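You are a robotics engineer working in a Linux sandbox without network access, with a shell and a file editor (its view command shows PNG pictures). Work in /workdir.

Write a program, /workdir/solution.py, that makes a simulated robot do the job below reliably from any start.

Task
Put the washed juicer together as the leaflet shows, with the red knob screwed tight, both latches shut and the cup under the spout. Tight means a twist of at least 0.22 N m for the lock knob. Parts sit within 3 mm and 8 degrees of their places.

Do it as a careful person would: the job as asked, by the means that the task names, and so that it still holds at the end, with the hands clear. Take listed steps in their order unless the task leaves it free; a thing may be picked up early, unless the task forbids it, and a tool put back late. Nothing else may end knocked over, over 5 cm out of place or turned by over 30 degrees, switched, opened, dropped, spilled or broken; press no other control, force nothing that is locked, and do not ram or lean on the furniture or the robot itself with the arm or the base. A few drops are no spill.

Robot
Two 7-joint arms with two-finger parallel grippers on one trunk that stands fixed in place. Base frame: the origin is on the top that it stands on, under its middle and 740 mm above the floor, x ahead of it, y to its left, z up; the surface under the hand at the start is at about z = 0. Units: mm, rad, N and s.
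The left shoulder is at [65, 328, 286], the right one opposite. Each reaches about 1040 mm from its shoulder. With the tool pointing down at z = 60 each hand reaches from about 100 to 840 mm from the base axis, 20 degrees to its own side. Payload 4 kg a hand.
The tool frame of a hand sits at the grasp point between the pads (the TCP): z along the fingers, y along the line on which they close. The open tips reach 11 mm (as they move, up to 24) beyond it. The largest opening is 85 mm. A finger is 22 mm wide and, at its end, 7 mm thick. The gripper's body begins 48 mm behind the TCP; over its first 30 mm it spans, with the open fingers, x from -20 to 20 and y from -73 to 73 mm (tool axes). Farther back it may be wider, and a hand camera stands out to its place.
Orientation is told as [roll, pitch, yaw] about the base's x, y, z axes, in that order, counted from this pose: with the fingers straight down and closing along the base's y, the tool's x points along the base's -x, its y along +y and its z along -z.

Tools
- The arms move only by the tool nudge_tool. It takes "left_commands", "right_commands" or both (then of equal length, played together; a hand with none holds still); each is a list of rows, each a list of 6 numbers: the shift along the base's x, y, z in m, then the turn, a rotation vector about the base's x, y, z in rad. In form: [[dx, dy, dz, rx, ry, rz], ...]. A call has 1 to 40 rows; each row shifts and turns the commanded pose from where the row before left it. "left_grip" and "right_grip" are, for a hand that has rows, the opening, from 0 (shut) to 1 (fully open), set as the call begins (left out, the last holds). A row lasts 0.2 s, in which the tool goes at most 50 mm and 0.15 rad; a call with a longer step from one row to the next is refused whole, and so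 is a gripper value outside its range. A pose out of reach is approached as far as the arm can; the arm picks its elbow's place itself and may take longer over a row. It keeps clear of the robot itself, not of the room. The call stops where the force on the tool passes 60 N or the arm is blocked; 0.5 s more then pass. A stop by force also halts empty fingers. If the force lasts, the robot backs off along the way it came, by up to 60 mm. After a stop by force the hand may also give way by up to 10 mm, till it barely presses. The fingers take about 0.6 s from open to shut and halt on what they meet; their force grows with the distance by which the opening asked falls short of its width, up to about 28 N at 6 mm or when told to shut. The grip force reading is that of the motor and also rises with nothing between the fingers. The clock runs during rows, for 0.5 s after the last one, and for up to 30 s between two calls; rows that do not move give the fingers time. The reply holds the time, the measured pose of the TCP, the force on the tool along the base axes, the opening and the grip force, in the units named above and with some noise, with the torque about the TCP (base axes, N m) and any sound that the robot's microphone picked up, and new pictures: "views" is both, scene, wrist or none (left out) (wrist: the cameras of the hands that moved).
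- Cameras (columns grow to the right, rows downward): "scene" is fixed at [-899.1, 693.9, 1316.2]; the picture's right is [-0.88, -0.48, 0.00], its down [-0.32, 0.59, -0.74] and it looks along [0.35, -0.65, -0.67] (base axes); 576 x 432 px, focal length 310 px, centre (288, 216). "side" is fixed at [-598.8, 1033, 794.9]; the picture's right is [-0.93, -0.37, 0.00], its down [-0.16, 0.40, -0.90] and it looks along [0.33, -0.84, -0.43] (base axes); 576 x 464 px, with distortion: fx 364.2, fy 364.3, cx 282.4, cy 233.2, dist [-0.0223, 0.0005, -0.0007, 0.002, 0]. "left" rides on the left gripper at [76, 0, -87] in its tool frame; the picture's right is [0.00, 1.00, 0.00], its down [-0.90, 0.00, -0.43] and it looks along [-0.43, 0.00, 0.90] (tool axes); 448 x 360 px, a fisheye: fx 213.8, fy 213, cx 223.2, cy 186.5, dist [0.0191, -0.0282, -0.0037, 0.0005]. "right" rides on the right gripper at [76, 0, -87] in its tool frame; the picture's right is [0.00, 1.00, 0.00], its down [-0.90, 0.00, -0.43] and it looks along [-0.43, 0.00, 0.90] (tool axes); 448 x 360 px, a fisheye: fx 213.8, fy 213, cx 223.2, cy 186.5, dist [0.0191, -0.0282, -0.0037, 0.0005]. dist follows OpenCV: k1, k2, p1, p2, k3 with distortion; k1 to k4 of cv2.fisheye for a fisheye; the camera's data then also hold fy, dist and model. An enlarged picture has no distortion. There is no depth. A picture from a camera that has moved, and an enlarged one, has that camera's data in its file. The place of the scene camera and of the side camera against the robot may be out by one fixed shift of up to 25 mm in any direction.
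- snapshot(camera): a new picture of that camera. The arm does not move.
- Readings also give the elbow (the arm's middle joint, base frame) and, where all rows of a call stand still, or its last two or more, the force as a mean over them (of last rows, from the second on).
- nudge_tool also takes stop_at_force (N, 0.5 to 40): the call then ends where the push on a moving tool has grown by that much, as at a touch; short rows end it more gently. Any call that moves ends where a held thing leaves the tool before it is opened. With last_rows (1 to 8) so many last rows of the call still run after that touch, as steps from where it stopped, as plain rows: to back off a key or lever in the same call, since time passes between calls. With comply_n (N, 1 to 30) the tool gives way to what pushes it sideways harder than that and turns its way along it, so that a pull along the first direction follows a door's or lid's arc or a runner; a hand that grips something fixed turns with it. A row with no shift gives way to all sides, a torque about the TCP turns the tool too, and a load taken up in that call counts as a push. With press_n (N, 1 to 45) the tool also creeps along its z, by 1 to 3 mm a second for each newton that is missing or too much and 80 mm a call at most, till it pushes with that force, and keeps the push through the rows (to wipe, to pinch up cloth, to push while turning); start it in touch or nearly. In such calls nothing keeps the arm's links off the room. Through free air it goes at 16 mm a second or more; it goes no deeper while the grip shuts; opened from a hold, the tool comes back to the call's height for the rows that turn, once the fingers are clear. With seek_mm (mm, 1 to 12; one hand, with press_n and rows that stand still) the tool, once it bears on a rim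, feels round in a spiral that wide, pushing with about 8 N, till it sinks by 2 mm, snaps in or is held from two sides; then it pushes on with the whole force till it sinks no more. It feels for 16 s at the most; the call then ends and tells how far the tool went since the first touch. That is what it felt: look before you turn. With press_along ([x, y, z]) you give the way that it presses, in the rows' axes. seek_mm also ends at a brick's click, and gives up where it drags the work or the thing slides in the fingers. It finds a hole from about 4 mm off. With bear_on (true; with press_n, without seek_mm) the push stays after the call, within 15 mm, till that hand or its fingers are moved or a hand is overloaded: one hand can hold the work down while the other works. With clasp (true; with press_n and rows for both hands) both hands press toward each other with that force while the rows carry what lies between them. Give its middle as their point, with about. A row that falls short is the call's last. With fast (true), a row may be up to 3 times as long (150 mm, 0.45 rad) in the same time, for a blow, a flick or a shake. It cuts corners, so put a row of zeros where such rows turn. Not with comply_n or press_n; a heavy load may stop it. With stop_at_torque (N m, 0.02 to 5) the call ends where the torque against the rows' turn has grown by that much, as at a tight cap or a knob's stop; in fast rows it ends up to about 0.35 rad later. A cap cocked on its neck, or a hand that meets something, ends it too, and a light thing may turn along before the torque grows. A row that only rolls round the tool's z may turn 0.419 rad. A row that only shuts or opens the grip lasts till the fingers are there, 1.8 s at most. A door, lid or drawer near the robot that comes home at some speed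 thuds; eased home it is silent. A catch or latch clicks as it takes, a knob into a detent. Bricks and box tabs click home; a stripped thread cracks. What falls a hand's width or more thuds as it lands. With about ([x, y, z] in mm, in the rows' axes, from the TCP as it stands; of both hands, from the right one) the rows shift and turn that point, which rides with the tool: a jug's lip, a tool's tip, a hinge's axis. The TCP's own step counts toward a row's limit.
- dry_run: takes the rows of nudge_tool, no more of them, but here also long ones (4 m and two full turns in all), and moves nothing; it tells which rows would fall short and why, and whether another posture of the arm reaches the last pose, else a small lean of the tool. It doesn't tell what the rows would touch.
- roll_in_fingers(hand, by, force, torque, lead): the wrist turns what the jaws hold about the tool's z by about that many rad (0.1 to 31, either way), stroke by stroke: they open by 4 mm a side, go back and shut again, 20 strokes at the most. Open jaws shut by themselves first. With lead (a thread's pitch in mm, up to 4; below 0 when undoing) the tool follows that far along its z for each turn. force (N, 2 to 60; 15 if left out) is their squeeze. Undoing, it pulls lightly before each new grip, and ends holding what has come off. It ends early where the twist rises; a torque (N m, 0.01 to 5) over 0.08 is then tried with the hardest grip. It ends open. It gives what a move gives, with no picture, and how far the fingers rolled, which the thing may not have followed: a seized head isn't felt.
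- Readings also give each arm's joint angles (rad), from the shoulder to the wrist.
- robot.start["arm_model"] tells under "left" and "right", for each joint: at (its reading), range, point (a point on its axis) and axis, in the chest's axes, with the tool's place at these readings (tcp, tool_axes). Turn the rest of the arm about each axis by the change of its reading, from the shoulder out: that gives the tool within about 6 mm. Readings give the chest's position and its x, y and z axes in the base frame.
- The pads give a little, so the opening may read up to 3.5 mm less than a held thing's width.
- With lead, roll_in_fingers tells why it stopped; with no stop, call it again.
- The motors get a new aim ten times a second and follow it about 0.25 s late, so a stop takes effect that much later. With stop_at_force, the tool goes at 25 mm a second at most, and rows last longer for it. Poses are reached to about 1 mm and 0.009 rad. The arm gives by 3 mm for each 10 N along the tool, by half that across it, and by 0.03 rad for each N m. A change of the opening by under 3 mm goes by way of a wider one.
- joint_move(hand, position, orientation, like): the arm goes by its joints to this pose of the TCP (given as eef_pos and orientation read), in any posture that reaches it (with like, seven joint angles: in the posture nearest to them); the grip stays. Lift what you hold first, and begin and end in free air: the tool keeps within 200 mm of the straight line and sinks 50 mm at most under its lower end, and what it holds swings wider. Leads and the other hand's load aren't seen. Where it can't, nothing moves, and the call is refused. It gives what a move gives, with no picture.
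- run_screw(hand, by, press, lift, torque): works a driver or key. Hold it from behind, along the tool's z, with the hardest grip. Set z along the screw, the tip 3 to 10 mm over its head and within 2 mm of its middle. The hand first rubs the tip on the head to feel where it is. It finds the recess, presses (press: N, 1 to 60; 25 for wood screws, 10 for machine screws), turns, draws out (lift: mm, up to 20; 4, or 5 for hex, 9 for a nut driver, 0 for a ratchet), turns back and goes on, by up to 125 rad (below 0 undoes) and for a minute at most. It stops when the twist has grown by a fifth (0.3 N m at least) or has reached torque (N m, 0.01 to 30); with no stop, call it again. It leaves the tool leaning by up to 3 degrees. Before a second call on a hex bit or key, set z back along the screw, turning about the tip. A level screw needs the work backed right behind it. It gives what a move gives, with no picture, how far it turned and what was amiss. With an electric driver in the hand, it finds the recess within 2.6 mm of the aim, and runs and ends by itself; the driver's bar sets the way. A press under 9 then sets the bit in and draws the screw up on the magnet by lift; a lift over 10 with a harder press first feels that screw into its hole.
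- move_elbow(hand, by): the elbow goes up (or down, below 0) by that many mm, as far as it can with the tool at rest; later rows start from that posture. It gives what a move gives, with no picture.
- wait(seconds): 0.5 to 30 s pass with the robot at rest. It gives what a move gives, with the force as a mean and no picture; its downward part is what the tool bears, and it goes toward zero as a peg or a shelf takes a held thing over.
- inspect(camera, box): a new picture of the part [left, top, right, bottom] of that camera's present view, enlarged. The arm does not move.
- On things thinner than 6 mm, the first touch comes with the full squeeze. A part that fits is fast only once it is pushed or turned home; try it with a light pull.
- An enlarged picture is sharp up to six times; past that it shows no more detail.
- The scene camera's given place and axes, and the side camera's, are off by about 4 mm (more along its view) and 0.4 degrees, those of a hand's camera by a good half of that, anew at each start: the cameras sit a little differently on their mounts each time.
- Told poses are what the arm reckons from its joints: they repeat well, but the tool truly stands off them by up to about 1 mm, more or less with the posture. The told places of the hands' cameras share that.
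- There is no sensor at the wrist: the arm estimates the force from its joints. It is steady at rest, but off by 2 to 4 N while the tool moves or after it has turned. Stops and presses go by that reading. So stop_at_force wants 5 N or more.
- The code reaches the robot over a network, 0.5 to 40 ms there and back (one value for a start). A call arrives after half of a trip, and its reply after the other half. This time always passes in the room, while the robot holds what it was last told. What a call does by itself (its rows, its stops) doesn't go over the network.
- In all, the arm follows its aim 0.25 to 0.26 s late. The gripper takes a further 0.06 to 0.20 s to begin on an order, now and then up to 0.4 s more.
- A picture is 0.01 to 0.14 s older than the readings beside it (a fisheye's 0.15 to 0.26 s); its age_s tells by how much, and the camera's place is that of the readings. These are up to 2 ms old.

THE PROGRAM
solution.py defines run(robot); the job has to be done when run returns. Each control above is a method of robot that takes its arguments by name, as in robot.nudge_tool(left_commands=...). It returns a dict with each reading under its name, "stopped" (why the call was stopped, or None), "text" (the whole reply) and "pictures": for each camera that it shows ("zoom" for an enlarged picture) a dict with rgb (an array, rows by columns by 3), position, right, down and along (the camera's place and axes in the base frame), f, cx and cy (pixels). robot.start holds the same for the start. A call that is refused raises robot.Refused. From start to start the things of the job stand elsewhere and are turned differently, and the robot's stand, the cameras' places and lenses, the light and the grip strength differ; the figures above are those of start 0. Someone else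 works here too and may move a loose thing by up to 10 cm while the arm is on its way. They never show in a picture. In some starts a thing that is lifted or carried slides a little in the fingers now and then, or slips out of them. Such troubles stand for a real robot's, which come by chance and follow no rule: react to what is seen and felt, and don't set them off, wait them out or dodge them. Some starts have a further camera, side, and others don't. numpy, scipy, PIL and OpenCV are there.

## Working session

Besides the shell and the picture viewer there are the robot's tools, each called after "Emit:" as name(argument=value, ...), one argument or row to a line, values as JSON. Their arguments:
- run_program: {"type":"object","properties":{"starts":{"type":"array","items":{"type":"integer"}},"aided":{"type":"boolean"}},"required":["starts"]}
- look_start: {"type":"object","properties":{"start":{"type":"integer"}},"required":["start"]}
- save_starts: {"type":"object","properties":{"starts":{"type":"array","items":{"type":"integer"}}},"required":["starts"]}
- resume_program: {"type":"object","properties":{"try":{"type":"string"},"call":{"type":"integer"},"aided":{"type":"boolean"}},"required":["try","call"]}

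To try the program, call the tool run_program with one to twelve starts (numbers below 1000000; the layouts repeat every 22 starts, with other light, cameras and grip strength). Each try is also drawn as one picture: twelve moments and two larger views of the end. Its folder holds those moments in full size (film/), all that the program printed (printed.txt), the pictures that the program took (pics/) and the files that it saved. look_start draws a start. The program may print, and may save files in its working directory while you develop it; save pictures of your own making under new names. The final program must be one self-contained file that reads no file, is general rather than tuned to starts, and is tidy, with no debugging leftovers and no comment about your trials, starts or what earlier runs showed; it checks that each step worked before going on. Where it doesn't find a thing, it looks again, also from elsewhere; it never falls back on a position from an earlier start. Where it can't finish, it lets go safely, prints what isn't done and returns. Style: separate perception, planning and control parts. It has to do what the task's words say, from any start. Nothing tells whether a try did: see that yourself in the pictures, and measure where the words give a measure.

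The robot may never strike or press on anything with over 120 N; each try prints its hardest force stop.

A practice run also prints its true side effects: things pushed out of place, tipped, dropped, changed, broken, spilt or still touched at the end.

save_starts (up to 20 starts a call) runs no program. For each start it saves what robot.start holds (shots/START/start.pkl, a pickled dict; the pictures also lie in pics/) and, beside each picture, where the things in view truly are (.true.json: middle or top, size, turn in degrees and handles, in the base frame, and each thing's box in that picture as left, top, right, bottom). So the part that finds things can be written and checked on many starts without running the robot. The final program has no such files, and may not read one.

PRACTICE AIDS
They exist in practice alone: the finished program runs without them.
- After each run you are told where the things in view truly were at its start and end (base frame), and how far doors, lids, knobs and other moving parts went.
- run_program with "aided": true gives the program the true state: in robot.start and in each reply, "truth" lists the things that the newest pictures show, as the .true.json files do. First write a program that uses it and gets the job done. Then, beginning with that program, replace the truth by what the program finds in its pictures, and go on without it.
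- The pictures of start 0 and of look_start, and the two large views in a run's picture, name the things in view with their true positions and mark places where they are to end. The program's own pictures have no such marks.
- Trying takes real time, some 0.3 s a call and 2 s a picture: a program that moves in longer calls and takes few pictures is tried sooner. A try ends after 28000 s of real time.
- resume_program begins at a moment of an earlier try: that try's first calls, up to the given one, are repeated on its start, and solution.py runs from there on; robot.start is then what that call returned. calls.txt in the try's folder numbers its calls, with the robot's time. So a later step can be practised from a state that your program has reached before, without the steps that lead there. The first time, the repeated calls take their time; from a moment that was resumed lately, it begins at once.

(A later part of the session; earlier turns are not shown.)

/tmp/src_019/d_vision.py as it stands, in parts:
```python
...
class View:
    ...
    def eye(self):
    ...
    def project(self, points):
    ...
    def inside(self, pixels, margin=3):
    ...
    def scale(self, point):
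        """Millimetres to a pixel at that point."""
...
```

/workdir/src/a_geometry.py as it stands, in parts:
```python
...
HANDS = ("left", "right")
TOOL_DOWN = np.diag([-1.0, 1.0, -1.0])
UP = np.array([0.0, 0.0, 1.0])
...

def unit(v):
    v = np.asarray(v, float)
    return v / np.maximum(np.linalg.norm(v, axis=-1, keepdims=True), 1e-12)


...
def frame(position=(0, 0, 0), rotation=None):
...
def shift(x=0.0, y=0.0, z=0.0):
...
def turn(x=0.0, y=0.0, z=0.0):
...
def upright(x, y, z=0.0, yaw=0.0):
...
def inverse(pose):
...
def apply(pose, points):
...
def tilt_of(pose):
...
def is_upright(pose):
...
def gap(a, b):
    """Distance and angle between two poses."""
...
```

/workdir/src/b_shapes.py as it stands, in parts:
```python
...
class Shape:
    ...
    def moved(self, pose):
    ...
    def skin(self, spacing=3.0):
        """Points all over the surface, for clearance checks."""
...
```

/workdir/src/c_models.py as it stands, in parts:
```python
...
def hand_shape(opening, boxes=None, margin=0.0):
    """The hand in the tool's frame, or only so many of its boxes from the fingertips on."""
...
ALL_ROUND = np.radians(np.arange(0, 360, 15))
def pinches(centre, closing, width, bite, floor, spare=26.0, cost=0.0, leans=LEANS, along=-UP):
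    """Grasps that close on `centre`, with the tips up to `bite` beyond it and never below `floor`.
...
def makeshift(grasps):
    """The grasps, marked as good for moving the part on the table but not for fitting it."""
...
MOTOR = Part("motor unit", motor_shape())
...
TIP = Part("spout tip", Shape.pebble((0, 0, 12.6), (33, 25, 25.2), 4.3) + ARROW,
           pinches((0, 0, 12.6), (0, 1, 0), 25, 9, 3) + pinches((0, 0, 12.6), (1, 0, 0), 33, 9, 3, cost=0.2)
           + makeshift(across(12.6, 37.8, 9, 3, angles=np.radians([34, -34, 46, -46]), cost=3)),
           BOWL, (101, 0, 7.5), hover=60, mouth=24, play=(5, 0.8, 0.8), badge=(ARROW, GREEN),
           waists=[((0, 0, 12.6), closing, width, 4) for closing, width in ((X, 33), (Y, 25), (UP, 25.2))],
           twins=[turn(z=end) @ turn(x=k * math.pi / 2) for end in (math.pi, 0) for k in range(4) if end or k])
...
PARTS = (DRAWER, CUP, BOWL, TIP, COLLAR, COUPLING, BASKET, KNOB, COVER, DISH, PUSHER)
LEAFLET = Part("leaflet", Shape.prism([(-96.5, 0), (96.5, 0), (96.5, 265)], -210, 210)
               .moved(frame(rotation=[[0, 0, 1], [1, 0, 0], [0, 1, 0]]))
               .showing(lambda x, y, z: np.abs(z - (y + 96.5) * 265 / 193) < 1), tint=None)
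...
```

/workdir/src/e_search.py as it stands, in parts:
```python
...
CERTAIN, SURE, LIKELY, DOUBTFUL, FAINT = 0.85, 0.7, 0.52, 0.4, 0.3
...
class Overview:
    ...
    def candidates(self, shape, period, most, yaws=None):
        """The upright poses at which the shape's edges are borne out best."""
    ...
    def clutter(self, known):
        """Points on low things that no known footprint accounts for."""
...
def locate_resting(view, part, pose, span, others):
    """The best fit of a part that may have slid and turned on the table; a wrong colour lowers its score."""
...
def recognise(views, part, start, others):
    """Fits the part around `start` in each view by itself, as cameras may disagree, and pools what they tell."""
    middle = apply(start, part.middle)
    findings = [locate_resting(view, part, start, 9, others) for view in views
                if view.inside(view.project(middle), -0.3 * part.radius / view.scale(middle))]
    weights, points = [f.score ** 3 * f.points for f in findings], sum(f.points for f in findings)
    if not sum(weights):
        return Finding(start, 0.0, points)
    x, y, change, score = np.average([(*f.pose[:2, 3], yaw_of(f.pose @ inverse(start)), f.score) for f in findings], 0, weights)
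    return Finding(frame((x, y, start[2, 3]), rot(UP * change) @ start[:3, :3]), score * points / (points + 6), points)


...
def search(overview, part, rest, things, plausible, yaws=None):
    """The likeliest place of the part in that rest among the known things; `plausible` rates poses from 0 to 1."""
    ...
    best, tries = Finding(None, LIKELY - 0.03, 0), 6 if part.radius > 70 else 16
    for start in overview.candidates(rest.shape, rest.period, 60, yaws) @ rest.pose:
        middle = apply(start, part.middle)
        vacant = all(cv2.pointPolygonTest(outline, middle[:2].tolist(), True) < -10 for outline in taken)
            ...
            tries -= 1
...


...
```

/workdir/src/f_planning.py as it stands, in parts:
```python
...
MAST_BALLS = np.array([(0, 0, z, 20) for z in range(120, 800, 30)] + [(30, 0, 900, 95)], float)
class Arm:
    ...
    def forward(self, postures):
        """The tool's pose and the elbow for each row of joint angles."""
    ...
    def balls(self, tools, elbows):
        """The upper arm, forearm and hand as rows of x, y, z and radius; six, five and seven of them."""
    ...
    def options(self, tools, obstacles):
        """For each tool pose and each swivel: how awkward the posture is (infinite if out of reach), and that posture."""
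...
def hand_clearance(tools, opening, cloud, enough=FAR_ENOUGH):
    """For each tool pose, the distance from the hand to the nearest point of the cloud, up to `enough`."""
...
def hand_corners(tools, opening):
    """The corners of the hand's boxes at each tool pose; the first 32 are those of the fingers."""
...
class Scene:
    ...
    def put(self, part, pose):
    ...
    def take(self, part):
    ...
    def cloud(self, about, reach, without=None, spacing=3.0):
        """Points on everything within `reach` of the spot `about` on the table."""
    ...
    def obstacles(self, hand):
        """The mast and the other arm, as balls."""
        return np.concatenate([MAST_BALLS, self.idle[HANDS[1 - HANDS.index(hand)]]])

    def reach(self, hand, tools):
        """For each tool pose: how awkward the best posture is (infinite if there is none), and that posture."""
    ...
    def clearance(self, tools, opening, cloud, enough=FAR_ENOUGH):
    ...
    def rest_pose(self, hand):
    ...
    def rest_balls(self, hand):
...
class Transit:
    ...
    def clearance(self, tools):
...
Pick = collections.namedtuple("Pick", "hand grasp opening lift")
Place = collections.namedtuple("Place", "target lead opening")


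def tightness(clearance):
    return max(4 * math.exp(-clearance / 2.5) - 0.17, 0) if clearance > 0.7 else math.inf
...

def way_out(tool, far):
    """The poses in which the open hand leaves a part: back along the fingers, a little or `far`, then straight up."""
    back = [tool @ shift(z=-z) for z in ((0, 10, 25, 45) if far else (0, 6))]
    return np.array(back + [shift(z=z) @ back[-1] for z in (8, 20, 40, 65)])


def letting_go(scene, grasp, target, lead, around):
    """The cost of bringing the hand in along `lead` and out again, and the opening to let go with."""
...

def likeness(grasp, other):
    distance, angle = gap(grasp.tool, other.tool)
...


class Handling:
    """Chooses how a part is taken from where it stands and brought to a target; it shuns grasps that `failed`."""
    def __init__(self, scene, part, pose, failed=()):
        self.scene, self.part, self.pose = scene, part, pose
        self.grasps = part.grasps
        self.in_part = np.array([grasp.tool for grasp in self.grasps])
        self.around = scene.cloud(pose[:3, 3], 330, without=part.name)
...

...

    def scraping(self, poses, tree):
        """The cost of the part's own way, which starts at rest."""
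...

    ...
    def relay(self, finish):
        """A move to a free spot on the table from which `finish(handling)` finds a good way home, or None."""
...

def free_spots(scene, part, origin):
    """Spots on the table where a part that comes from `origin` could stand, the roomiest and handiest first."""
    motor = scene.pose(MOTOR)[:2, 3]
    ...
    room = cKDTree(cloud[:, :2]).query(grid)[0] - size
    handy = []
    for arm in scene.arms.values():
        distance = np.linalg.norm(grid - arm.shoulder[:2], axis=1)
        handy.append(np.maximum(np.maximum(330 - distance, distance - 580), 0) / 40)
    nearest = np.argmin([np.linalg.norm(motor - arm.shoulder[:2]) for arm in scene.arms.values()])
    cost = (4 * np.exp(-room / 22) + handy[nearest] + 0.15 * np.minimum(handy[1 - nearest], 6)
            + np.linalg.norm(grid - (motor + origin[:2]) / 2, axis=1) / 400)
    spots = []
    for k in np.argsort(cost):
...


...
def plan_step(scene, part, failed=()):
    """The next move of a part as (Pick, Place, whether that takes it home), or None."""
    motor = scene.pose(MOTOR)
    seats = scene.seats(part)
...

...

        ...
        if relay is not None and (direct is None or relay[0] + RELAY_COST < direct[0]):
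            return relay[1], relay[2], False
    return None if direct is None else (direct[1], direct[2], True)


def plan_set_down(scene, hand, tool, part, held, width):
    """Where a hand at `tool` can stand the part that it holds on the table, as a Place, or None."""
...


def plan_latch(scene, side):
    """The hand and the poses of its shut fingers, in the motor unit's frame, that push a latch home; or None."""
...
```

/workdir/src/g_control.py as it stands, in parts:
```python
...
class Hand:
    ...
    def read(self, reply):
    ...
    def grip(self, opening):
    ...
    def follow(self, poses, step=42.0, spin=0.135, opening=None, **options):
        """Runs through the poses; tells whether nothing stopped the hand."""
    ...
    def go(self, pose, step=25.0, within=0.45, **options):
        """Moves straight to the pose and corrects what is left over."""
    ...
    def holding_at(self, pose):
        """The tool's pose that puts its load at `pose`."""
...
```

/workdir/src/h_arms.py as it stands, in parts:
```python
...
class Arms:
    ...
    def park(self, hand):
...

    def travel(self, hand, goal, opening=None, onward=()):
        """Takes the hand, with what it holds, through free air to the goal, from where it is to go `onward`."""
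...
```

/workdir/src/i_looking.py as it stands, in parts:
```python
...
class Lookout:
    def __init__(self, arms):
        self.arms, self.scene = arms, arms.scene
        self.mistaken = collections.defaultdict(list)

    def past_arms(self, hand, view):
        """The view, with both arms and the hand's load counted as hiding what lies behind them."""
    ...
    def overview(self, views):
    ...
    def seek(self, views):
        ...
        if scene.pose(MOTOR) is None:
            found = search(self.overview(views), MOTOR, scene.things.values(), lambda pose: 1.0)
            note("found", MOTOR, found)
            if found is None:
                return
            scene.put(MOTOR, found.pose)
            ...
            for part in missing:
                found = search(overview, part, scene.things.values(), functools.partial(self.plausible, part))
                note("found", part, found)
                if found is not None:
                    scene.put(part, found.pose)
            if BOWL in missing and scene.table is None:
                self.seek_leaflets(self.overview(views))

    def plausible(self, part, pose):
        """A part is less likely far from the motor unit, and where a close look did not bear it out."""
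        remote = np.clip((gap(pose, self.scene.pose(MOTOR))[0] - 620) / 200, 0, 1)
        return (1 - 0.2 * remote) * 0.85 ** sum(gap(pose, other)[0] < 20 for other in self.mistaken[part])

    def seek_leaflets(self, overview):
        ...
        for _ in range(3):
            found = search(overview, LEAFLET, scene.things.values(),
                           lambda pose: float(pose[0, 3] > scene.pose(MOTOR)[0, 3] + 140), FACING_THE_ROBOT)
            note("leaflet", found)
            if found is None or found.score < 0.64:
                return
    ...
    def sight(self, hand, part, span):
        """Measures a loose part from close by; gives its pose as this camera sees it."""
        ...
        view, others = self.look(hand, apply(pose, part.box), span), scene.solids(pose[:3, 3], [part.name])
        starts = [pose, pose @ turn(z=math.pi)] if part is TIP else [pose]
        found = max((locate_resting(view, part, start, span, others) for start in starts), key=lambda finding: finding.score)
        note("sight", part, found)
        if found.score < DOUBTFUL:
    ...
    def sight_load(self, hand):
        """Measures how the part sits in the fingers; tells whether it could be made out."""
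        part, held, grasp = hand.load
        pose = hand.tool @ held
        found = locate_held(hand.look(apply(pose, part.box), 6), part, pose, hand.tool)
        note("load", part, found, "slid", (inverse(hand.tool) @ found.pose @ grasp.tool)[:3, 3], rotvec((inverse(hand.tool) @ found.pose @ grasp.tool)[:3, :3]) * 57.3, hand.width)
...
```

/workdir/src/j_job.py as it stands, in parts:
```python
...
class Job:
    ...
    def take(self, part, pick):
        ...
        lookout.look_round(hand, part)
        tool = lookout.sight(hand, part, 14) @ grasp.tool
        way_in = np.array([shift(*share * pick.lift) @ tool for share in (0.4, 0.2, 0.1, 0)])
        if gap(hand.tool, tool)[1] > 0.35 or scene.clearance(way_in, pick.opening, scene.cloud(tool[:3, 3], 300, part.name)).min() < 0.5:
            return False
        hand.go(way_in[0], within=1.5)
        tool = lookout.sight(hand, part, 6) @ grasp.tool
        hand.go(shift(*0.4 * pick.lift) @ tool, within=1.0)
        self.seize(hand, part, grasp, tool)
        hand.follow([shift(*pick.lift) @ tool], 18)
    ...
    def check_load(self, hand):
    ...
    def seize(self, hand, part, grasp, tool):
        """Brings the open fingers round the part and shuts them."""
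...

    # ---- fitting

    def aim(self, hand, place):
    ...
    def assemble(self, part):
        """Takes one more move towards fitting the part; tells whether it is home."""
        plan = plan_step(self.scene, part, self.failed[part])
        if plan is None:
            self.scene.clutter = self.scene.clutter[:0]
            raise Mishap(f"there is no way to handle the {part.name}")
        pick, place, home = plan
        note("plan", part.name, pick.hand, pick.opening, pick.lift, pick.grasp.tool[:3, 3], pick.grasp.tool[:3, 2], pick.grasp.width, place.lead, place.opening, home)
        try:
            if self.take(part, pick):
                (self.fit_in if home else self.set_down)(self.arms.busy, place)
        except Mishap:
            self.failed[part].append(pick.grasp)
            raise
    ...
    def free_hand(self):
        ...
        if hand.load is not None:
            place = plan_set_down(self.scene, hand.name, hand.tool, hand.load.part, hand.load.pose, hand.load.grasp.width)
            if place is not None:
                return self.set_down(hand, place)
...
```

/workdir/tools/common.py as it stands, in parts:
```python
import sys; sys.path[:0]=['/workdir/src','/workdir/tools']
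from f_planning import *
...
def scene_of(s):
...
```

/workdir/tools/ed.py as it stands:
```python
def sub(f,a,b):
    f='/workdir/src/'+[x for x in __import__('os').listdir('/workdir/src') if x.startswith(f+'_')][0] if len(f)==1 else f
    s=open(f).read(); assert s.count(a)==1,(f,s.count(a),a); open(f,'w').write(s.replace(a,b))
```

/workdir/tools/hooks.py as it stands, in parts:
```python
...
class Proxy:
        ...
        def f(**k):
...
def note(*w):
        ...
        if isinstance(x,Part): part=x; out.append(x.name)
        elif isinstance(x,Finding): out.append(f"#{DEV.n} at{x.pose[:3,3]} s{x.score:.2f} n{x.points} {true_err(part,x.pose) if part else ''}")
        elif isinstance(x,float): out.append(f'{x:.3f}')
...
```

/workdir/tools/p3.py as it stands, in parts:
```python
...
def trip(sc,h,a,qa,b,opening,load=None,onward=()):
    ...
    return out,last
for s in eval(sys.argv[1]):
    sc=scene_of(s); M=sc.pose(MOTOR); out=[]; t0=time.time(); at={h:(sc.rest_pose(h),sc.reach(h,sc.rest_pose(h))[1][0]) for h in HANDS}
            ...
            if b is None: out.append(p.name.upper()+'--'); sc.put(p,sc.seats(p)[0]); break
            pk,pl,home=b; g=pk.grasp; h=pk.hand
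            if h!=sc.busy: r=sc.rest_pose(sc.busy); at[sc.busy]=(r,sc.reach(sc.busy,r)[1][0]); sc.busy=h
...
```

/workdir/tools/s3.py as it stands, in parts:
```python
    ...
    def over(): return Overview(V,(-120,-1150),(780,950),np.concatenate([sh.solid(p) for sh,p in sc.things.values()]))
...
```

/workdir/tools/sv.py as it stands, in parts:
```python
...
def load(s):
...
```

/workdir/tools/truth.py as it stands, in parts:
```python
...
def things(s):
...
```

View /workdir/view/a.png

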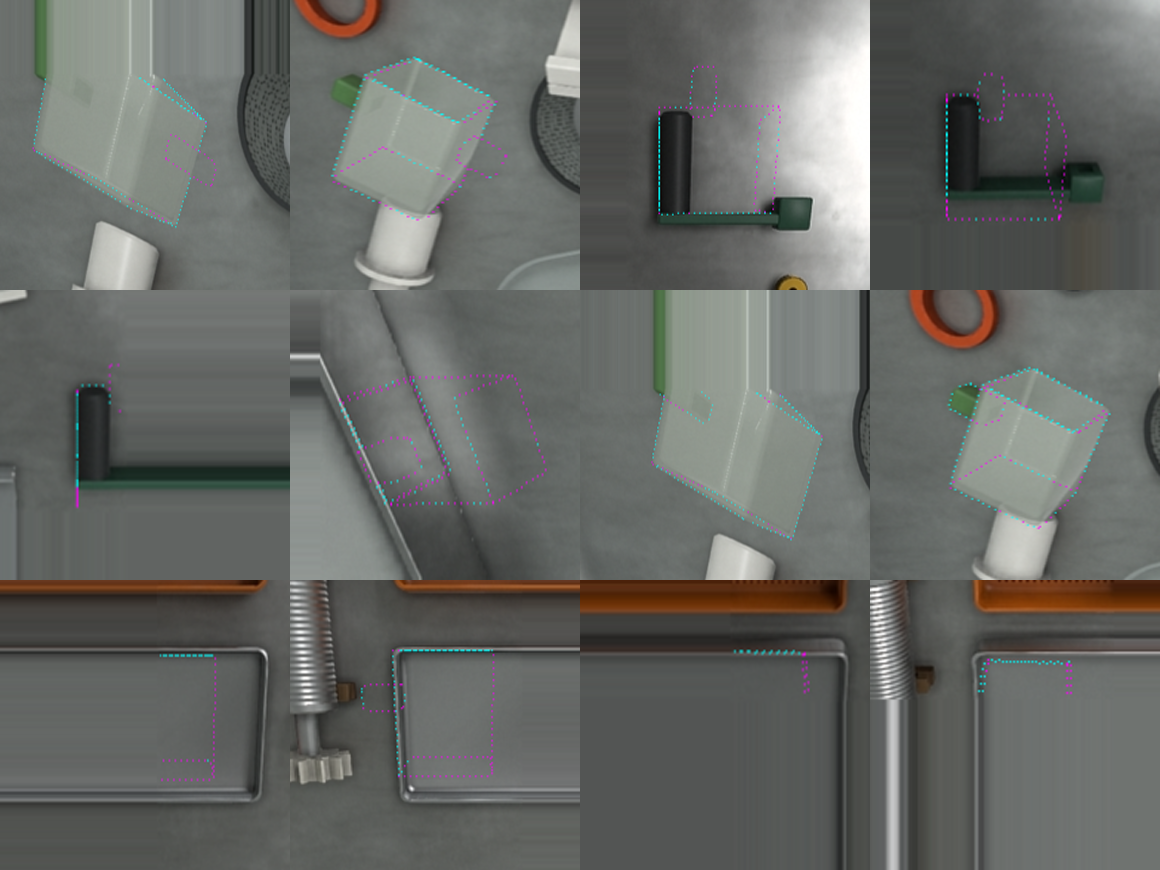

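```bash
cd /workdir; cat > /tmp/e5.py <<'E'
import sys; sys.path.insert(0,'/workdir/tools')
from ed import sub
sub('e','''    findings = [locate_resting(view, part, start, 9, others) for view in views
                if view.inside(view.project(middle), -0.3 * part.radius / view.scale(middle))]
    weights, points = [f.score ** 3 * f.points for f in findings], sum(f.points for f in findings)
''','''    views = [view for view in views if view.inside(view.project(middle), -0.3 * part.radius / view.scale(middle))]
    findings = [locate_resting(view, part, start, 9, others) for view in views]
    framed = [view.inside(view.project(apply(start, part.shape.skin(8.0)))).mean() for view in views]
    weights = [f.score ** 3 * f.points * share ** 3 for f, share in zip(findings, framed)]
    points = sum(f.points for f in findings)
''')
sub('e','''    for start in overview.candidates(rest.shape, rest.period, 60, yaws) @ rest.pose:
''','''    starts = overview.candidates(rest.shape, rest.period, 80, yaws) @ rest.pose
    for start in sorted(starts, key=lambda pose: plausible(pose) < 0.82):
''')
sub('i','''            found = search(self.overview(views), MOTOR, scene.things.values(), lambda pose: 1.0)
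            note("found", MOTOR, found)
            if found is None:
''','''            found = search(self.overview(views), MOTOR, MOTOR.rests[0], scene.things.values(), lambda pose: 1.0)
            note("found", MOTOR, found)
            if found.pose is None:
''')
sub('i','''                found = search(overview, part, scene.things.values(), functools.partial(self.plausible, part))
                note("found", part, found)
                if found is not None:
                    scene.put(part, found.pose)
''','''                self.seek_part(overview, part)
''')
sub('i','''    def plausible(self, part, pose):
        """A part is less likely far from the motor unit, and where a close look did not bear it out."""
        remote = np.clip((gap(pose, self.scene.pose(MOTOR))[0] - 620) / 200, 0, 1)
        return (1 - 0.2 * remote) * 0.85 ** sum(gap(pose, other)[0] < 20 for other in self.mistaken[part])
''','''    def seek_part(self, overview, part):
        """Searches for one part; once the work has begun, it may also have fallen over."""
        scene, findings = self.scene, []
        for rest in part.rests[:1 if scene.table is None else None]:
            if all(found.score < CERTAIN for found in findings):
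                findings.append(search(overview, part, rest, scene.things.values(), functools.partial(self.plausible, part)))
                note("found", part, findings[-1], tilt_of(rest.pose))
        best = max(findings, key=lambda found: found.score)
        if best.pose is not None:
            scene.put(part, best.pose)

    def plausible(self, part, pose):
        """A part is less likely far from the motor unit, on old clutter, and where a close look did not bear it out."""
        middle = apply(pose, part.middle)
        remote = np.clip((np.linalg.norm(middle - self.scene.pose(MOTOR)[:3, 3]) - 620) / 200, 0, 1)
        cluttered = (np.linalg.norm(self.scene.clutter[:, :2] - middle[:2], axis=1) < 0.7 * part.radius).sum() > 9
        mistakes = sum(gap(pose, other)[0] < 20 for other in self.mistaken[part])
        return (1 - 0.2 * remote) * 0.8 ** cluttered * 0.85 ** mistakes
''')
sub('i','''search(overview, LEAFLET, scene.things.values(),''','''search(overview, LEAFLET, LEAFLET.rests[0], scene.things.values(),''')
sub('i','if found is None or found.score < 0.64:','if found.score < 0.64:')
sub('i','''        starts = [pose, pose @ turn(z=math.pi)] if part is TIP else [pose]
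        found = max((locate_resting(view, part, start, span, others) for start in starts), key=lambda finding: finding.score)
''','''        starts = [pose @ twin for twin in part.twins if part in self.upset or is_upright(pose @ twin)]
        findings = [locate_resting(view, part, start, span, others) for start in starts]
        note("twins", [round(f.score, 2) for f in findings]) if len(findings) > 1 else None
        best = np.argmax([found.score + 0.03 * (k == 0) for k, found in enumerate(findings)])
        pose, found = starts[best], findings[best]
''')
sub('i','''        self.mistaken = collections.defaultdict(list)
''','''        self.mistaken = collections.defaultdict(list)
        self.upset = set()
''')
sub('i','''        if best.pose is not None:
            scene.put(part, best.pose)
''','''        if best.pose is not None:
            scene.put(part, best.pose)
        if scene.table is not None:
            self.upset.add(part)
''')
sub('/workdir/tools/hooks.py','''elif isinstance(x,Finding): out''','''elif isinstance(x,Finding) and x.pose is None: out.append('-')
        elif isinstance(x,Finding): out''')

# ---------------- planning
sub('f','''Place = collections.namedtuple("Place", "target lead opening")
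''','''Place = collections.namedtuple("Place", "target lead opening")
Meeting = collections.namedtuple("Meeting", "pose grasp opening release")
Move = collections.namedtuple("Move", "pick place home meeting", defaults=[None])
''')
sub('f','''def likeness(grasp, other):''','''def fallen_grasps(part, pose):
    """Pinches from above on a part that does not stand upright."""
    grasps = []
    for centre, closing, width, bite in part.waists:
        closing = pose[:3, :3] @ closing
        if abs(closing[2]) < 0.3:
            grasps += pinches(apply(pose, centre), closing, width, bite, 2.0, cost=10 * closing[2] ** 2, along=closing * closing[2] - UP)
    own = apply(pose, part.shape.skin())
    return makeshift(grasp._replace(tool=inverse(pose) @ grasp.tool) for grasp in grasps
                     if hand_clearance([grasp.tool], grasp.width + 5, own, 1.0)[0] > 0.5
                     and hand_corners([grasp.tool], grasp.width)[..., 2].min() > 0.7)


def likeness(grasp, other):''')
sub('f','''        self.grasps = part.grasps
''','''        self.grasps = part.grasps if is_upright(pose) else fallen_grasps(part, pose)
''')
sub('f','''    def scraping(self, poses, tree):''','''    def picks(self, most):
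        """Up to `most` pairs of cost and Pick, cheapest first, of which no two are alike."""
        found = []
        for cost, hand, (index, way) in sorted((self.pick_cost[hand][at], hand, at) for hand in HANDS
                                               for at in zip(*np.nonzero(np.isfinite(self.pick_cost[hand])))):
            grasp = self.grasps[index]
            if len(found) < most and all(hand != pick.hand or likeness(grasp, pick.grasp) < 1 or other > cost + 1.5
                                         for other, pick in found):
                extra, opening = self.pick(index, way)
                found += [(cost + extra, Pick(hand, grasp, opening, self.lifts[index, way]))] * math.isfinite(extra)
        return sorted(found, key=lambda entry: entry[0])

    def scraping(self, poses, tree):''')
sub('f','''def free_spots(scene, part, origin):
    """Spots on the table where a part that comes from `origin` could stand, the roomiest and handiest first."""''','''def free_spots(scene, part, origin, hand=None):
    """Spots on the table where a part that comes from `origin`, in that hand, could stand; the best first."""''')
sub('f','''    handy = []
    for arm in scene.arms.values():
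        distance = np.linalg.norm(grid - arm.shoulder[:2], axis=1)
        handy.append(np.maximum(np.maximum(330 - distance, distance - 580), 0) / 40)
    nearest = np.argmin([np.linalg.norm(motor - arm.shoulder[:2]) for arm in scene.arms.values()])
    cost = (4 * np.exp(-room / 22) + handy[nearest] + 0.15 * np.minimum(handy[1 - nearest], 6)
            + np.linalg.norm(grid - (motor + origin[:2]) / 2, axis=1) / 400)
''','''    cost = 4 * np.exp(-room / 22) + np.linalg.norm(grid - (motor + origin[:2]) / 2, axis=1) / 400
    nearest = min(HANDS, key=lambda name: np.linalg.norm(motor - scene.arms[name].shoulder[:2]))
    for name, arm in scene.arms.items():
        distance = np.linalg.norm(grid - arm.shoulder[:2], axis=1)
        awkward = np.maximum(np.maximum(330 - distance, distance - 580), 0) / 40
        cost += awkward if name in (nearest, hand) else 0.15 * np.minimum(awkward, 6)
''')
sub('f','''    """The next move of a part as (Pick, Place, whether that takes it home), or None."""
    motor''','''    """The next Move of a part on its way home, or None."""
    if not is_upright(scene.pose(part)):
        return plan_righting(scene, part, failed)
    motor''')
sub('f','''            return relay[1], relay[2], False
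    return None if direct is None else (direct[1], direct[2], True)
''','''            return Move(*relay[1:], False)
    return None if direct is None else Move(*direct[1:], True)
''')
s=open('/workdir/src/f_planning.py').read()
a=s.index('def plan_set_down('); b=s.index('def plan_latch(')
s=s[:a]+'''def plan_set_down(scene, hand, origin, part, grasp):
    """Where a hand that comes from `origin` can put the part down, upright if the grasp allows; a Place or None."""
    attitude = frame(rotation=np.eye(3) if grasp.tool[2, 2] < -0.5 else TOOL_DOWN @ grasp.tool[:3, :3].T)
    lowest = apply(attitude, part.shape.triangles)[..., 2].min()
    attitude[:3, 3] = -np.r_[apply(attitude, part.middle)[:2], lowest]
    for spot in free_spots(scene, part, origin, hand):
        stands = np.array([upright(*spot, 0, a) @ attitude for a in ALL_ROUND])
        cost = scene.reach(hand, stands @ grasp.tool)[0] + scene.reach(hand, shift(z=70) @ stands @ grasp.tool)[0]
        around = scene.cloud(spot, 330, without=part.name)
        for k in np.argsort(cost)[:min(8, np.isfinite(cost).sum())]:
            tight, opening = letting_go(scene, grasp, stands[k], [UP * 70], around)
            if np.isfinite(tight):
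                return Place(stands[k], [UP * 70], opening)
    return None


MEETING_SPOTS = ((400, 0, 400), (480, 0, 430))
ATTITUDES = Rotation.random(500, random_state=1).as_matrix()
HAND_OVER_RUN = 90.0


def backed(tool, distances):
    return np.array([tool @ shift(z=-distance) for distance in distances])


def interlocks(part, given):
    """The grasps with which a second hand can take the part from a hand that holds it by `given`, with their costs."""
    run, release = (0, 10, 25, 50), given.width + min(given.spare, 12)
    giver = apply(given.tool, hand_shape(round(given.width)).skin())
    giver, found = giver[np.linalg.norm(giver - part.middle, axis=1) < 230], []
    for grasp in sorted(part.grasps, key=lambda grasp: grasp.cost + 3 * (not grasp.fits)):
        free = hand_clearance([grasp.tool], grasp.width, giver, 15)[0]
        if free > 2.5 and len(found) < 12:
            opening = grasp.width + min(grasp.spare, 16)
            taker = apply(grasp.tool, hand_shape(round(grasp.width)).skin())
            free = min(free, hand_clearance(backed(grasp.tool, run), opening, giver, 15).min(),
                       hand_clearance(backed(given.tool, run), release, taker, 15).min())
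            found += [(grasp.cost + tightness(free / 2), Meeting(None, grasp, opening, release))] * (free > 2.5)
    return sorted(found, key=lambda entry: entry[0])


def meeting_pose(scene, giver, given, taken):
    """The cost and the pose of a part in the air at which both hands reach it, or None."""
    taker = other_hand(giver)
    poses = np.array([frame(spot, attitude) for spot in MEETING_SPOTS for attitude in ATTITUDES]) @ shift(*-given.tool[:3, 3])
    poses = poses[np.maximum((poses @ given.tool)[:, 2, 2], (poses @ taken.tool)[:, 2, 2]) < 0.3]
    if not len(poses):
        return None
    cost, postures = scene.reach(giver, poses @ given.tool)
    cost = cost + scene.reach(taker, poses @ taken.tool)[0]
    best = None
    for k in np.argsort(cost)[:min(12, np.isfinite(cost).sum())]:
        tool, elbow = scene.arms[giver].forward(postures[k:k + 1])
        obstacles = np.concatenate([MAST_BALLS, scene.arms[giver].balls(tool[0], elbow[0])])
        run = backed(poses[k] @ taken.tool, (0, HAND_OVER_RUN))
        total = (cost[k] + scene.arms[taker].options(run, obstacles)[0].sum(0).min()
                 + scene.reach(giver, backed(tool[0], [HAND_OVER_RUN]))[0][0])
        if np.isfinite(total) and (best is None or total < best[0]):
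            best = (total / 3, poses[k])
    return best


def plan_righting(scene, part, failed):
    """A Move that stands a fallen part up: one hand lifts it as it lies, the other takes it over by its top."""
    pose, best = scene.pose(part), (math.inf, None)
    if not fallen_grasps(part, pose):
        return None
    for cost, pick in Handling(scene, part, pose, failed).picks(10):
        for more, meeting in interlocks(part, pick.grasp)[:4] if cost < best[0] - 1 else []:
            found = meeting_pose(scene, pick.hand, pick.grasp, meeting.grasp)
            if found is not None and cost + more + found[0] < best[0]:
                place = plan_set_down(scene, other_hand(pick.hand), found[1][:3, 3], part, meeting.grasp)
                if place is not None:
                    best = (cost + more + found[0], Move(pick, place, False, meeting._replace(pose=found[1])))
    return best[1]


'''+s[b:]
open('/workdir/src/f_planning.py','w').write(s)
sub('f','self.idle[HANDS[1 - HANDS.index(hand)]]','self.idle[other_hand(hand)]')
sub('a','''def unit(v):''','''def other_hand(name):
    return HANDS[1 - HANDS.index(name)]


def unit(v):''')
sub('f','''    back = [tool @ shift(z=-z) for z in ((0, 10, 25, 45) if far else (0, 6))]
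    return np.array(back + [shift(z=z) @ back[-1] for z in (8, 20, 40, 65)])
''','''    back = backed(tool, (0, 10, 25, 45) if far else (0, 6))
    return np.array([*back, *(shift(z=z) @ back[-1] for z in (8, 20, 40, 65))])
''')
sub('f','''def backed(tool, distances):
    return np.array([tool @ shift(z=-distance) for distance in distances])


''','')
sub('f','''def way_out(tool, far):''','''def backed(tool, distances):
    return np.array([tool @ shift(z=-distance) for distance in distances])


def way_out(tool, far):''')
# ---------------- job
sub('j','''        plan = plan_step(self.scene, part, self.failed[part])
        if plan is None:''','''        move = plan_step(self.scene, part, self.failed[part])
        if move is None:''')
sub('j','''        pick, place, home = plan
''','''        pick, place, home, meeting = move
''')
sub('j','''            if self.take(part, pick):
''','''            if self.take(part, pick):
                if meeting is not None:
                    self.hand_over(self.arms.busy, meeting)
''')
sub('j','''        tool = lookout.sight(hand, part, 14) @ grasp.tool
        way_in = np.array([shift(*share * pick.lift) @ tool for share in (0.4, 0.2, 0.1, 0)])
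        if gap(hand.tool, tool)[1] > 0.35 or scene.clearance(way_in, pick.opening, scene.cloud(tool[:3, 3], 300, part.name)).min() < 0.5:
            return False
        hand.go(way_in[0], within=1.5)
        tool = lookout.sight(hand, part, 6) @ grasp.tool
        hand.go(shift(*0.4 * pick.lift) @ tool, within=1.0)
''','''        above, around = hand.tool, scene.cloud(tool[:3, 3], 300, part.name)
        for span in (14, 6):
            tool = lookout.sight(hand, part, span) @ grasp.tool
            way_in = np.array([shift(*share * pick.lift) @ tool for share in (0.4, 0.2, 0.1, 0)])
            if gap(hand.tool, tool)[1] > 0.35 or scene.clearance(way_in, pick.opening, around).min() < 0.5:
                hand.go(above, within=2.0)
                return False
            hand.go(way_in[0], within=1.2)
''')
sub('j','''    # ---- fitting
''','''    def hand_over(self, giver, meeting):
        """Passes the load to the other hand in the air. Whatever happens, one hand ends parked and empty."""
        arms, scene, part = self.arms, self.scene, giver.load.part
        arms.travel(giver, giver.holding_at(meeting.pose))
        self.check_load(giver)
        tool = giver.tool @ giver.load.pose @ meeting.grasp.tool
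        leaving, opening = arms.hold_still(giver), meeting.opening
        try:
            arms.travel(leaving, tool @ shift(z=-HAND_OVER_RUN), opening, [tool])
            leaving.go(tool @ shift(z=-35), 12, 1.0, stop_at_force=10)
            self.seize(leaving, part, meeting.grasp, tool)
            giver.load, leaving, opening = None, giver, meeting.release
        finally:
            leaving.grip(opening)
            leaving.follow([leaving.tool @ shift(z=-HAND_OVER_RUN)], 15)
            arms.leave_alone(leaving)
        self.check_load(arms.busy)

    # ---- fitting
''')
sub('j','''            place = plan_set_down(self.scene, hand.name, hand.tool, hand.load.part, hand.load.pose, hand.load.grasp.width)
''','''            part, held, grasp = hand.load
            place = plan_set_down(self.scene, hand.name, hand.tool[:3, 3], part, grasp._replace(tool=inverse(held)))
''')
sub('h','''    def travel(self''','''    def hold_still(self, hand):
        """Leaves a hand where it is, with its load, for the other to work round; gives that other hand."""
        shape = hand_shape(round(hand.width))
        self.scene.things["still hand"] = (shape if hand.load is None else shape + hand.load.part.shape.moved(hand.load.pose), hand.tool)
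        self.scene.idle[hand.name] = self.balls(hand)
        self.scene.busy = other_hand(hand.name)
        return self.busy

    def leave_alone(self, hand):
        """Parks a hand that has been working at the other one, which then has the table to itself."""
        staying = self.hands[other_hand(hand.name)]
        try:
            self.park(self.hold_still(staying))
        finally:
            self.scene.idle[hand.name] = self.balls(hand)
            self.scene.busy = staying.name
            del self.scene.things["still hand"]

    def travel(self''')
sub('/workdir/tools/p3.py','pk,pl,home=b;','pk,pl,home,_=b;')
E
python3 /tmp/e5.py; cd tools; cat > p4.py <<'E'
"""offline righting plans: python3 p4.py layouts"""
from common import *
import time
exec(open('p3.py').read().split('for s in eval')[0])
for s in eval(sys.argv[1]):
    rng=np.random.default_rng(s); out=[]; t0=time.time()
    for p in PARTS:
        if len(sys.argv)>2 and p not in eval(sys.argv[2]): continue
        for r in p.rests[1:]:
            sc=scene_of(s); spot=free_spots(sc,p,sc.pose(p)[:3,3])[0] if rng.random()<.5 else apply(sc.pose(p),p.middle)[:2]
            sc.put(p,upright(*spot,0,rng.uniform(0,6.28))@r.pose)
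            m=plan_step(sc,p); tag=f"{p.name.split()[-1][:3]}{round(math.degrees(tilt_of(r.pose)))}"
            if m is None: out.append(tag+'--'+str(len(fallen_grasps(p,sc.pose(p))))); continue
            a,b=m.pick.hand,other_hand(m.pick.hand); g,k=m.pick.grasp,m.meeting.grasp
            t=shift(*m.pick.lift)@sc.pose(p)@g.tool; ta=m.meeting.pose@g.tool; tb=m.meeting.pose@k.tool; sc.take(p)
            w0,qa=trip(sc,a,t,sc.reach(a,t)[1][0],ta,g.width,apply(inverse(g.tool),p.shape.skin(8.)))
            sc.idle[a]=sc.arms[a].balls(ta,sc.arms[a].forward(qa[None])[1][0]); sc.things['h']=(hand_shape(round(g.width))+p.shape.moved(inverse(g.tool)),ta)
            rb=sc.rest_pose(b); w1,qb=trip(sc,b,rb,sc.reach(b,rb)[1][0],tb@shift(z=-90),85,None,[tb])
            sc.idle[b]=sc.arms[b].balls(tb,sc.arms[b].forward(qb[None])[1][0]); sc.things['h']=(hand_shape(round(k.width))+p.shape.moved(inverse(k.tool)),tb)
            w2,_=trip(sc,a,ta@shift(z=-90),qa,sc.rest_pose(a),m.meeting.release); del sc.things['h']; sc.idle[a]=sc.rest_balls(a)
            w3,_=trip(sc,b,tb,qb,shift(z=70)@m.place.target@k.tool,k.width,apply(inverse(k.tool),p.shape.skin(8.)),[m.place.target@k.tool])
            out.append(f"{tag}{a[0]} {w0}/{w1}/{w2}/{w3}")
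    print(s,'; '.join(out),'|',round(time.time()-t0),flush=True)
E
export OMP_NUM_THREADS=1 OPENBLAS_NUM_THREADS=1; (timeout 500 python3 p4.py "[0,21]" > /tmp/a.txt 2>&1 & timeout 500 python3 p4.py "[5,19]" > /tmp/b.txt 2>&1; wait); cat /tmp/a.txt /tmp/b.txt
```

```text
Traceback (most recent call last):
  File "/workdir/tools/p4.py", line 12, in <module>
    m=plan_step(sc,p); tag=f"{p.name.split()[-1][:3]}{round(math.degrees(tilt_of(r.pose)))}"
  File "/workdir/src/f_planning.py", line 538, in plan_step
    return plan_righting(scene, part, failed)
  File "/workdir/src/f_planning.py", line 631, in plan_righting
    for more, meeting in interlocks(part, pick.grasp)[:4] if cost < best[0] - 1 else []:
                         ~~~~~~~~~~^^^^^^^^^^^^^^^^^^
  File "/workdir/src/f_planning.py", line 600, in interlocks
    found += [(grasp.cost + tightness(free / 2), Meeting(None, grasp, opening, release))] * (free > 2.5)
             ~~~~~~~~~~~~~~~~~~~~~~~~~~~~~~~~~~~~~~~~~~~~~~~~~~~~~~~~~~~~~~~~~~~~~~~~~~~~~^~~~~~~~~~~~~~
TypeError: can't multiply sequence by non-int of type 'numpy.bool'
Traceback (most recent call last):
  File "/workdir/tools/p4.py", line 12, in <module>
    m=plan_step(sc,p); tag=f"{p.name.split()[-1][:3]}{round(math.degrees(tilt_of(r.pose)))}"
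  File "/workdir/src/f_planning.py", line 538, in plan_step
    return plan_righting(scene, part, failed)
  File "/workdir/src/f_planning.py", line 631, in plan_righting
    for more, meeting in interlocks(part, pick.grasp)[:4] if cost < best[0] - 1 else []:
                         ~~~~~~~~~~^^^^^^^^^^^^^^^^^^
  File "/workdir/src/f_planning.py", line 600, in interlocks
    found += [(grasp.cost + tightness(free / 2), Meeting(None, grasp, opening, release))] * (free > 2.5)
             ~~~~~~~~~~~~~~~~~~~~~~~~~~~~~~~~~~~~~~~~~~~~~~~~~~~~~~~~~~~~~~~~~~~~~~~~~~~~~^~~~~~~~~~~~~~
TypeError: can't multiply sequence by non-int of type 'numpy.bool'
```

```bash
cd /workdir; cat > /tmp/e6.py <<'E'
import sys; sys.path.insert(0,'/workdir/tools')
from ed import sub
sub('f','''            found += [(grasp.cost + tightness(free / 2), Meeting(None, grasp, opening, release))] * (free > 2.5)
''','''            if free > 2.5:
                found.append((grasp.cost + tightness(free / 2), Meeting(None, grasp, opening, release)))
''')
sub('f','''                found += [(cost + extra, Pick(hand, grasp, opening, self.lifts[index, way]))] * math.isfinite(extra)
''','''                if np.isfinite(extra):
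                    found.append((cost + extra, Pick(hand, grasp, opening, self.lifts[index, way])))
''')
E
python3 /tmp/e6.py; cd tools; export OMP_NUM_THREADS=1 OPENBLAS_NUM_THREADS=1; (timeout 560 python3 p4.py "[0,21]" > /tmp/a.txt 2>&1 & timeout 560 python3 p4.py "[5,19]" > /tmp/b.txt 2>&1; wait); cat /tmp/a.txt /tmp/b.txt
```

```text
0 dra90r jj/j/jj/j; dra180r jj/jj/jj/j; dra90r jj/jj/jj/j; dra90r jj/jj/jj/j; dra58r jj/jj/jj/j; dra138r jj/jj/jj/j; cup85l j/jj/jj/j; cup180l j/jj/jj/j; bow180--0; tip90--36; tip180r jj/jj/jj/j; tip90r j/jj/jj/j; tip90--36; tip90r jj/jj/jj/j; col180r j/jj/jj/j; cou180r jj/jj/jj/j; bas180r j/jj/jj/j; kno90r j/jj/jj/j; kno180r jj/jj/jj/j; cov130--0; cov180--0; cov130--0; cov160--0; dis180r jj/jj/jj/j; pus83r j/jj/jj/j; pus180r j/jj/jj/j | 56
21 dra90r jj/jj/jj/j; dra180r jj/jj/jj/j; dra90r jj/jj/jj/j; dra90r j/jj/jj/j; dra58r jj/jj/jj/j; dra138r j/jj/jj/j; cup85r jjj/jj/jj/j; cup180r jj/jj/jj/j; bow180--0; tip90l j/jj/jj/j; tip180r jj/jj/jj/j; tip90r j/jj/jj/j; tip90--36; tip90l j/jj/jj/j; col180r j/jj/jj/j; cou180r j/j/jj/j; bas180r j/jj/jj/j; kno90r jj/jj/jj/j; kno180r jj/jj/jj/j; cov130--0; cov180--0; cov130--0; cov160--0; dis180r jj/jj/jj/j; pus83r jj/j/jj/j; pus180r jj/j/jj/j | 57
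5 dra90r jj/j/jj/j; dra180r 12jj/jj/jj/jj; dra90l j/j/jj/jj; dra90r jj/jj/jj/j; dra58l j/jj/jj/j; dra138r jj/jj/jj/jj; cup85l j/jj/jj/j; cup180l j/j/jj/jj; bow180--0; tip90r j/jj/jj/j; tip180r j/jj/jj/j; tip90r j/jj/jj/j; tip90r jRj/jj/jj/j; tip90r j/jj/jj/j; col180l j/j/jj/jj; cou180r j/j/jj/j; bas180r j/jj/jj/j; kno90l j/jj/jj/jjj; kno180l j/jj/jj/jj; cov130--0; cov180--0; cov130--0; cov160--0; dis180r jj/j/jj/j; pus83r j/j/jj/j; pus180r j/j/jj/j | 65
19 dra90r j/j/jj/j; dra180r j/jj/jj/j; dra90r j/jj/jj/j; dra90r jj/jj/jj/j; dra58r j/jj/jj/j; dra138r jj/jj/jj/j; cup85r j/jj/jj/j; cup180r jj/jj/jj/j; bow180--0; tip90r j/jj/jj/j; tip180r jj/jj/jj/j; tip90r j/jj/jj/j; tip90--36; tip90r j/jj/jj/j; col180r jj/jj/jj/j; cou180l j/j/jj/j; bas180r j/jj/jj/j; kno90r j/jj/jj/j; kno180r j/jj/jj/j; cov130--0; cov180--0; cov130--0; cov160--0; dis180r jj/j/jj/j; pus83r j/j/jj/j; pus180r jj/j/jj/j | 52
```

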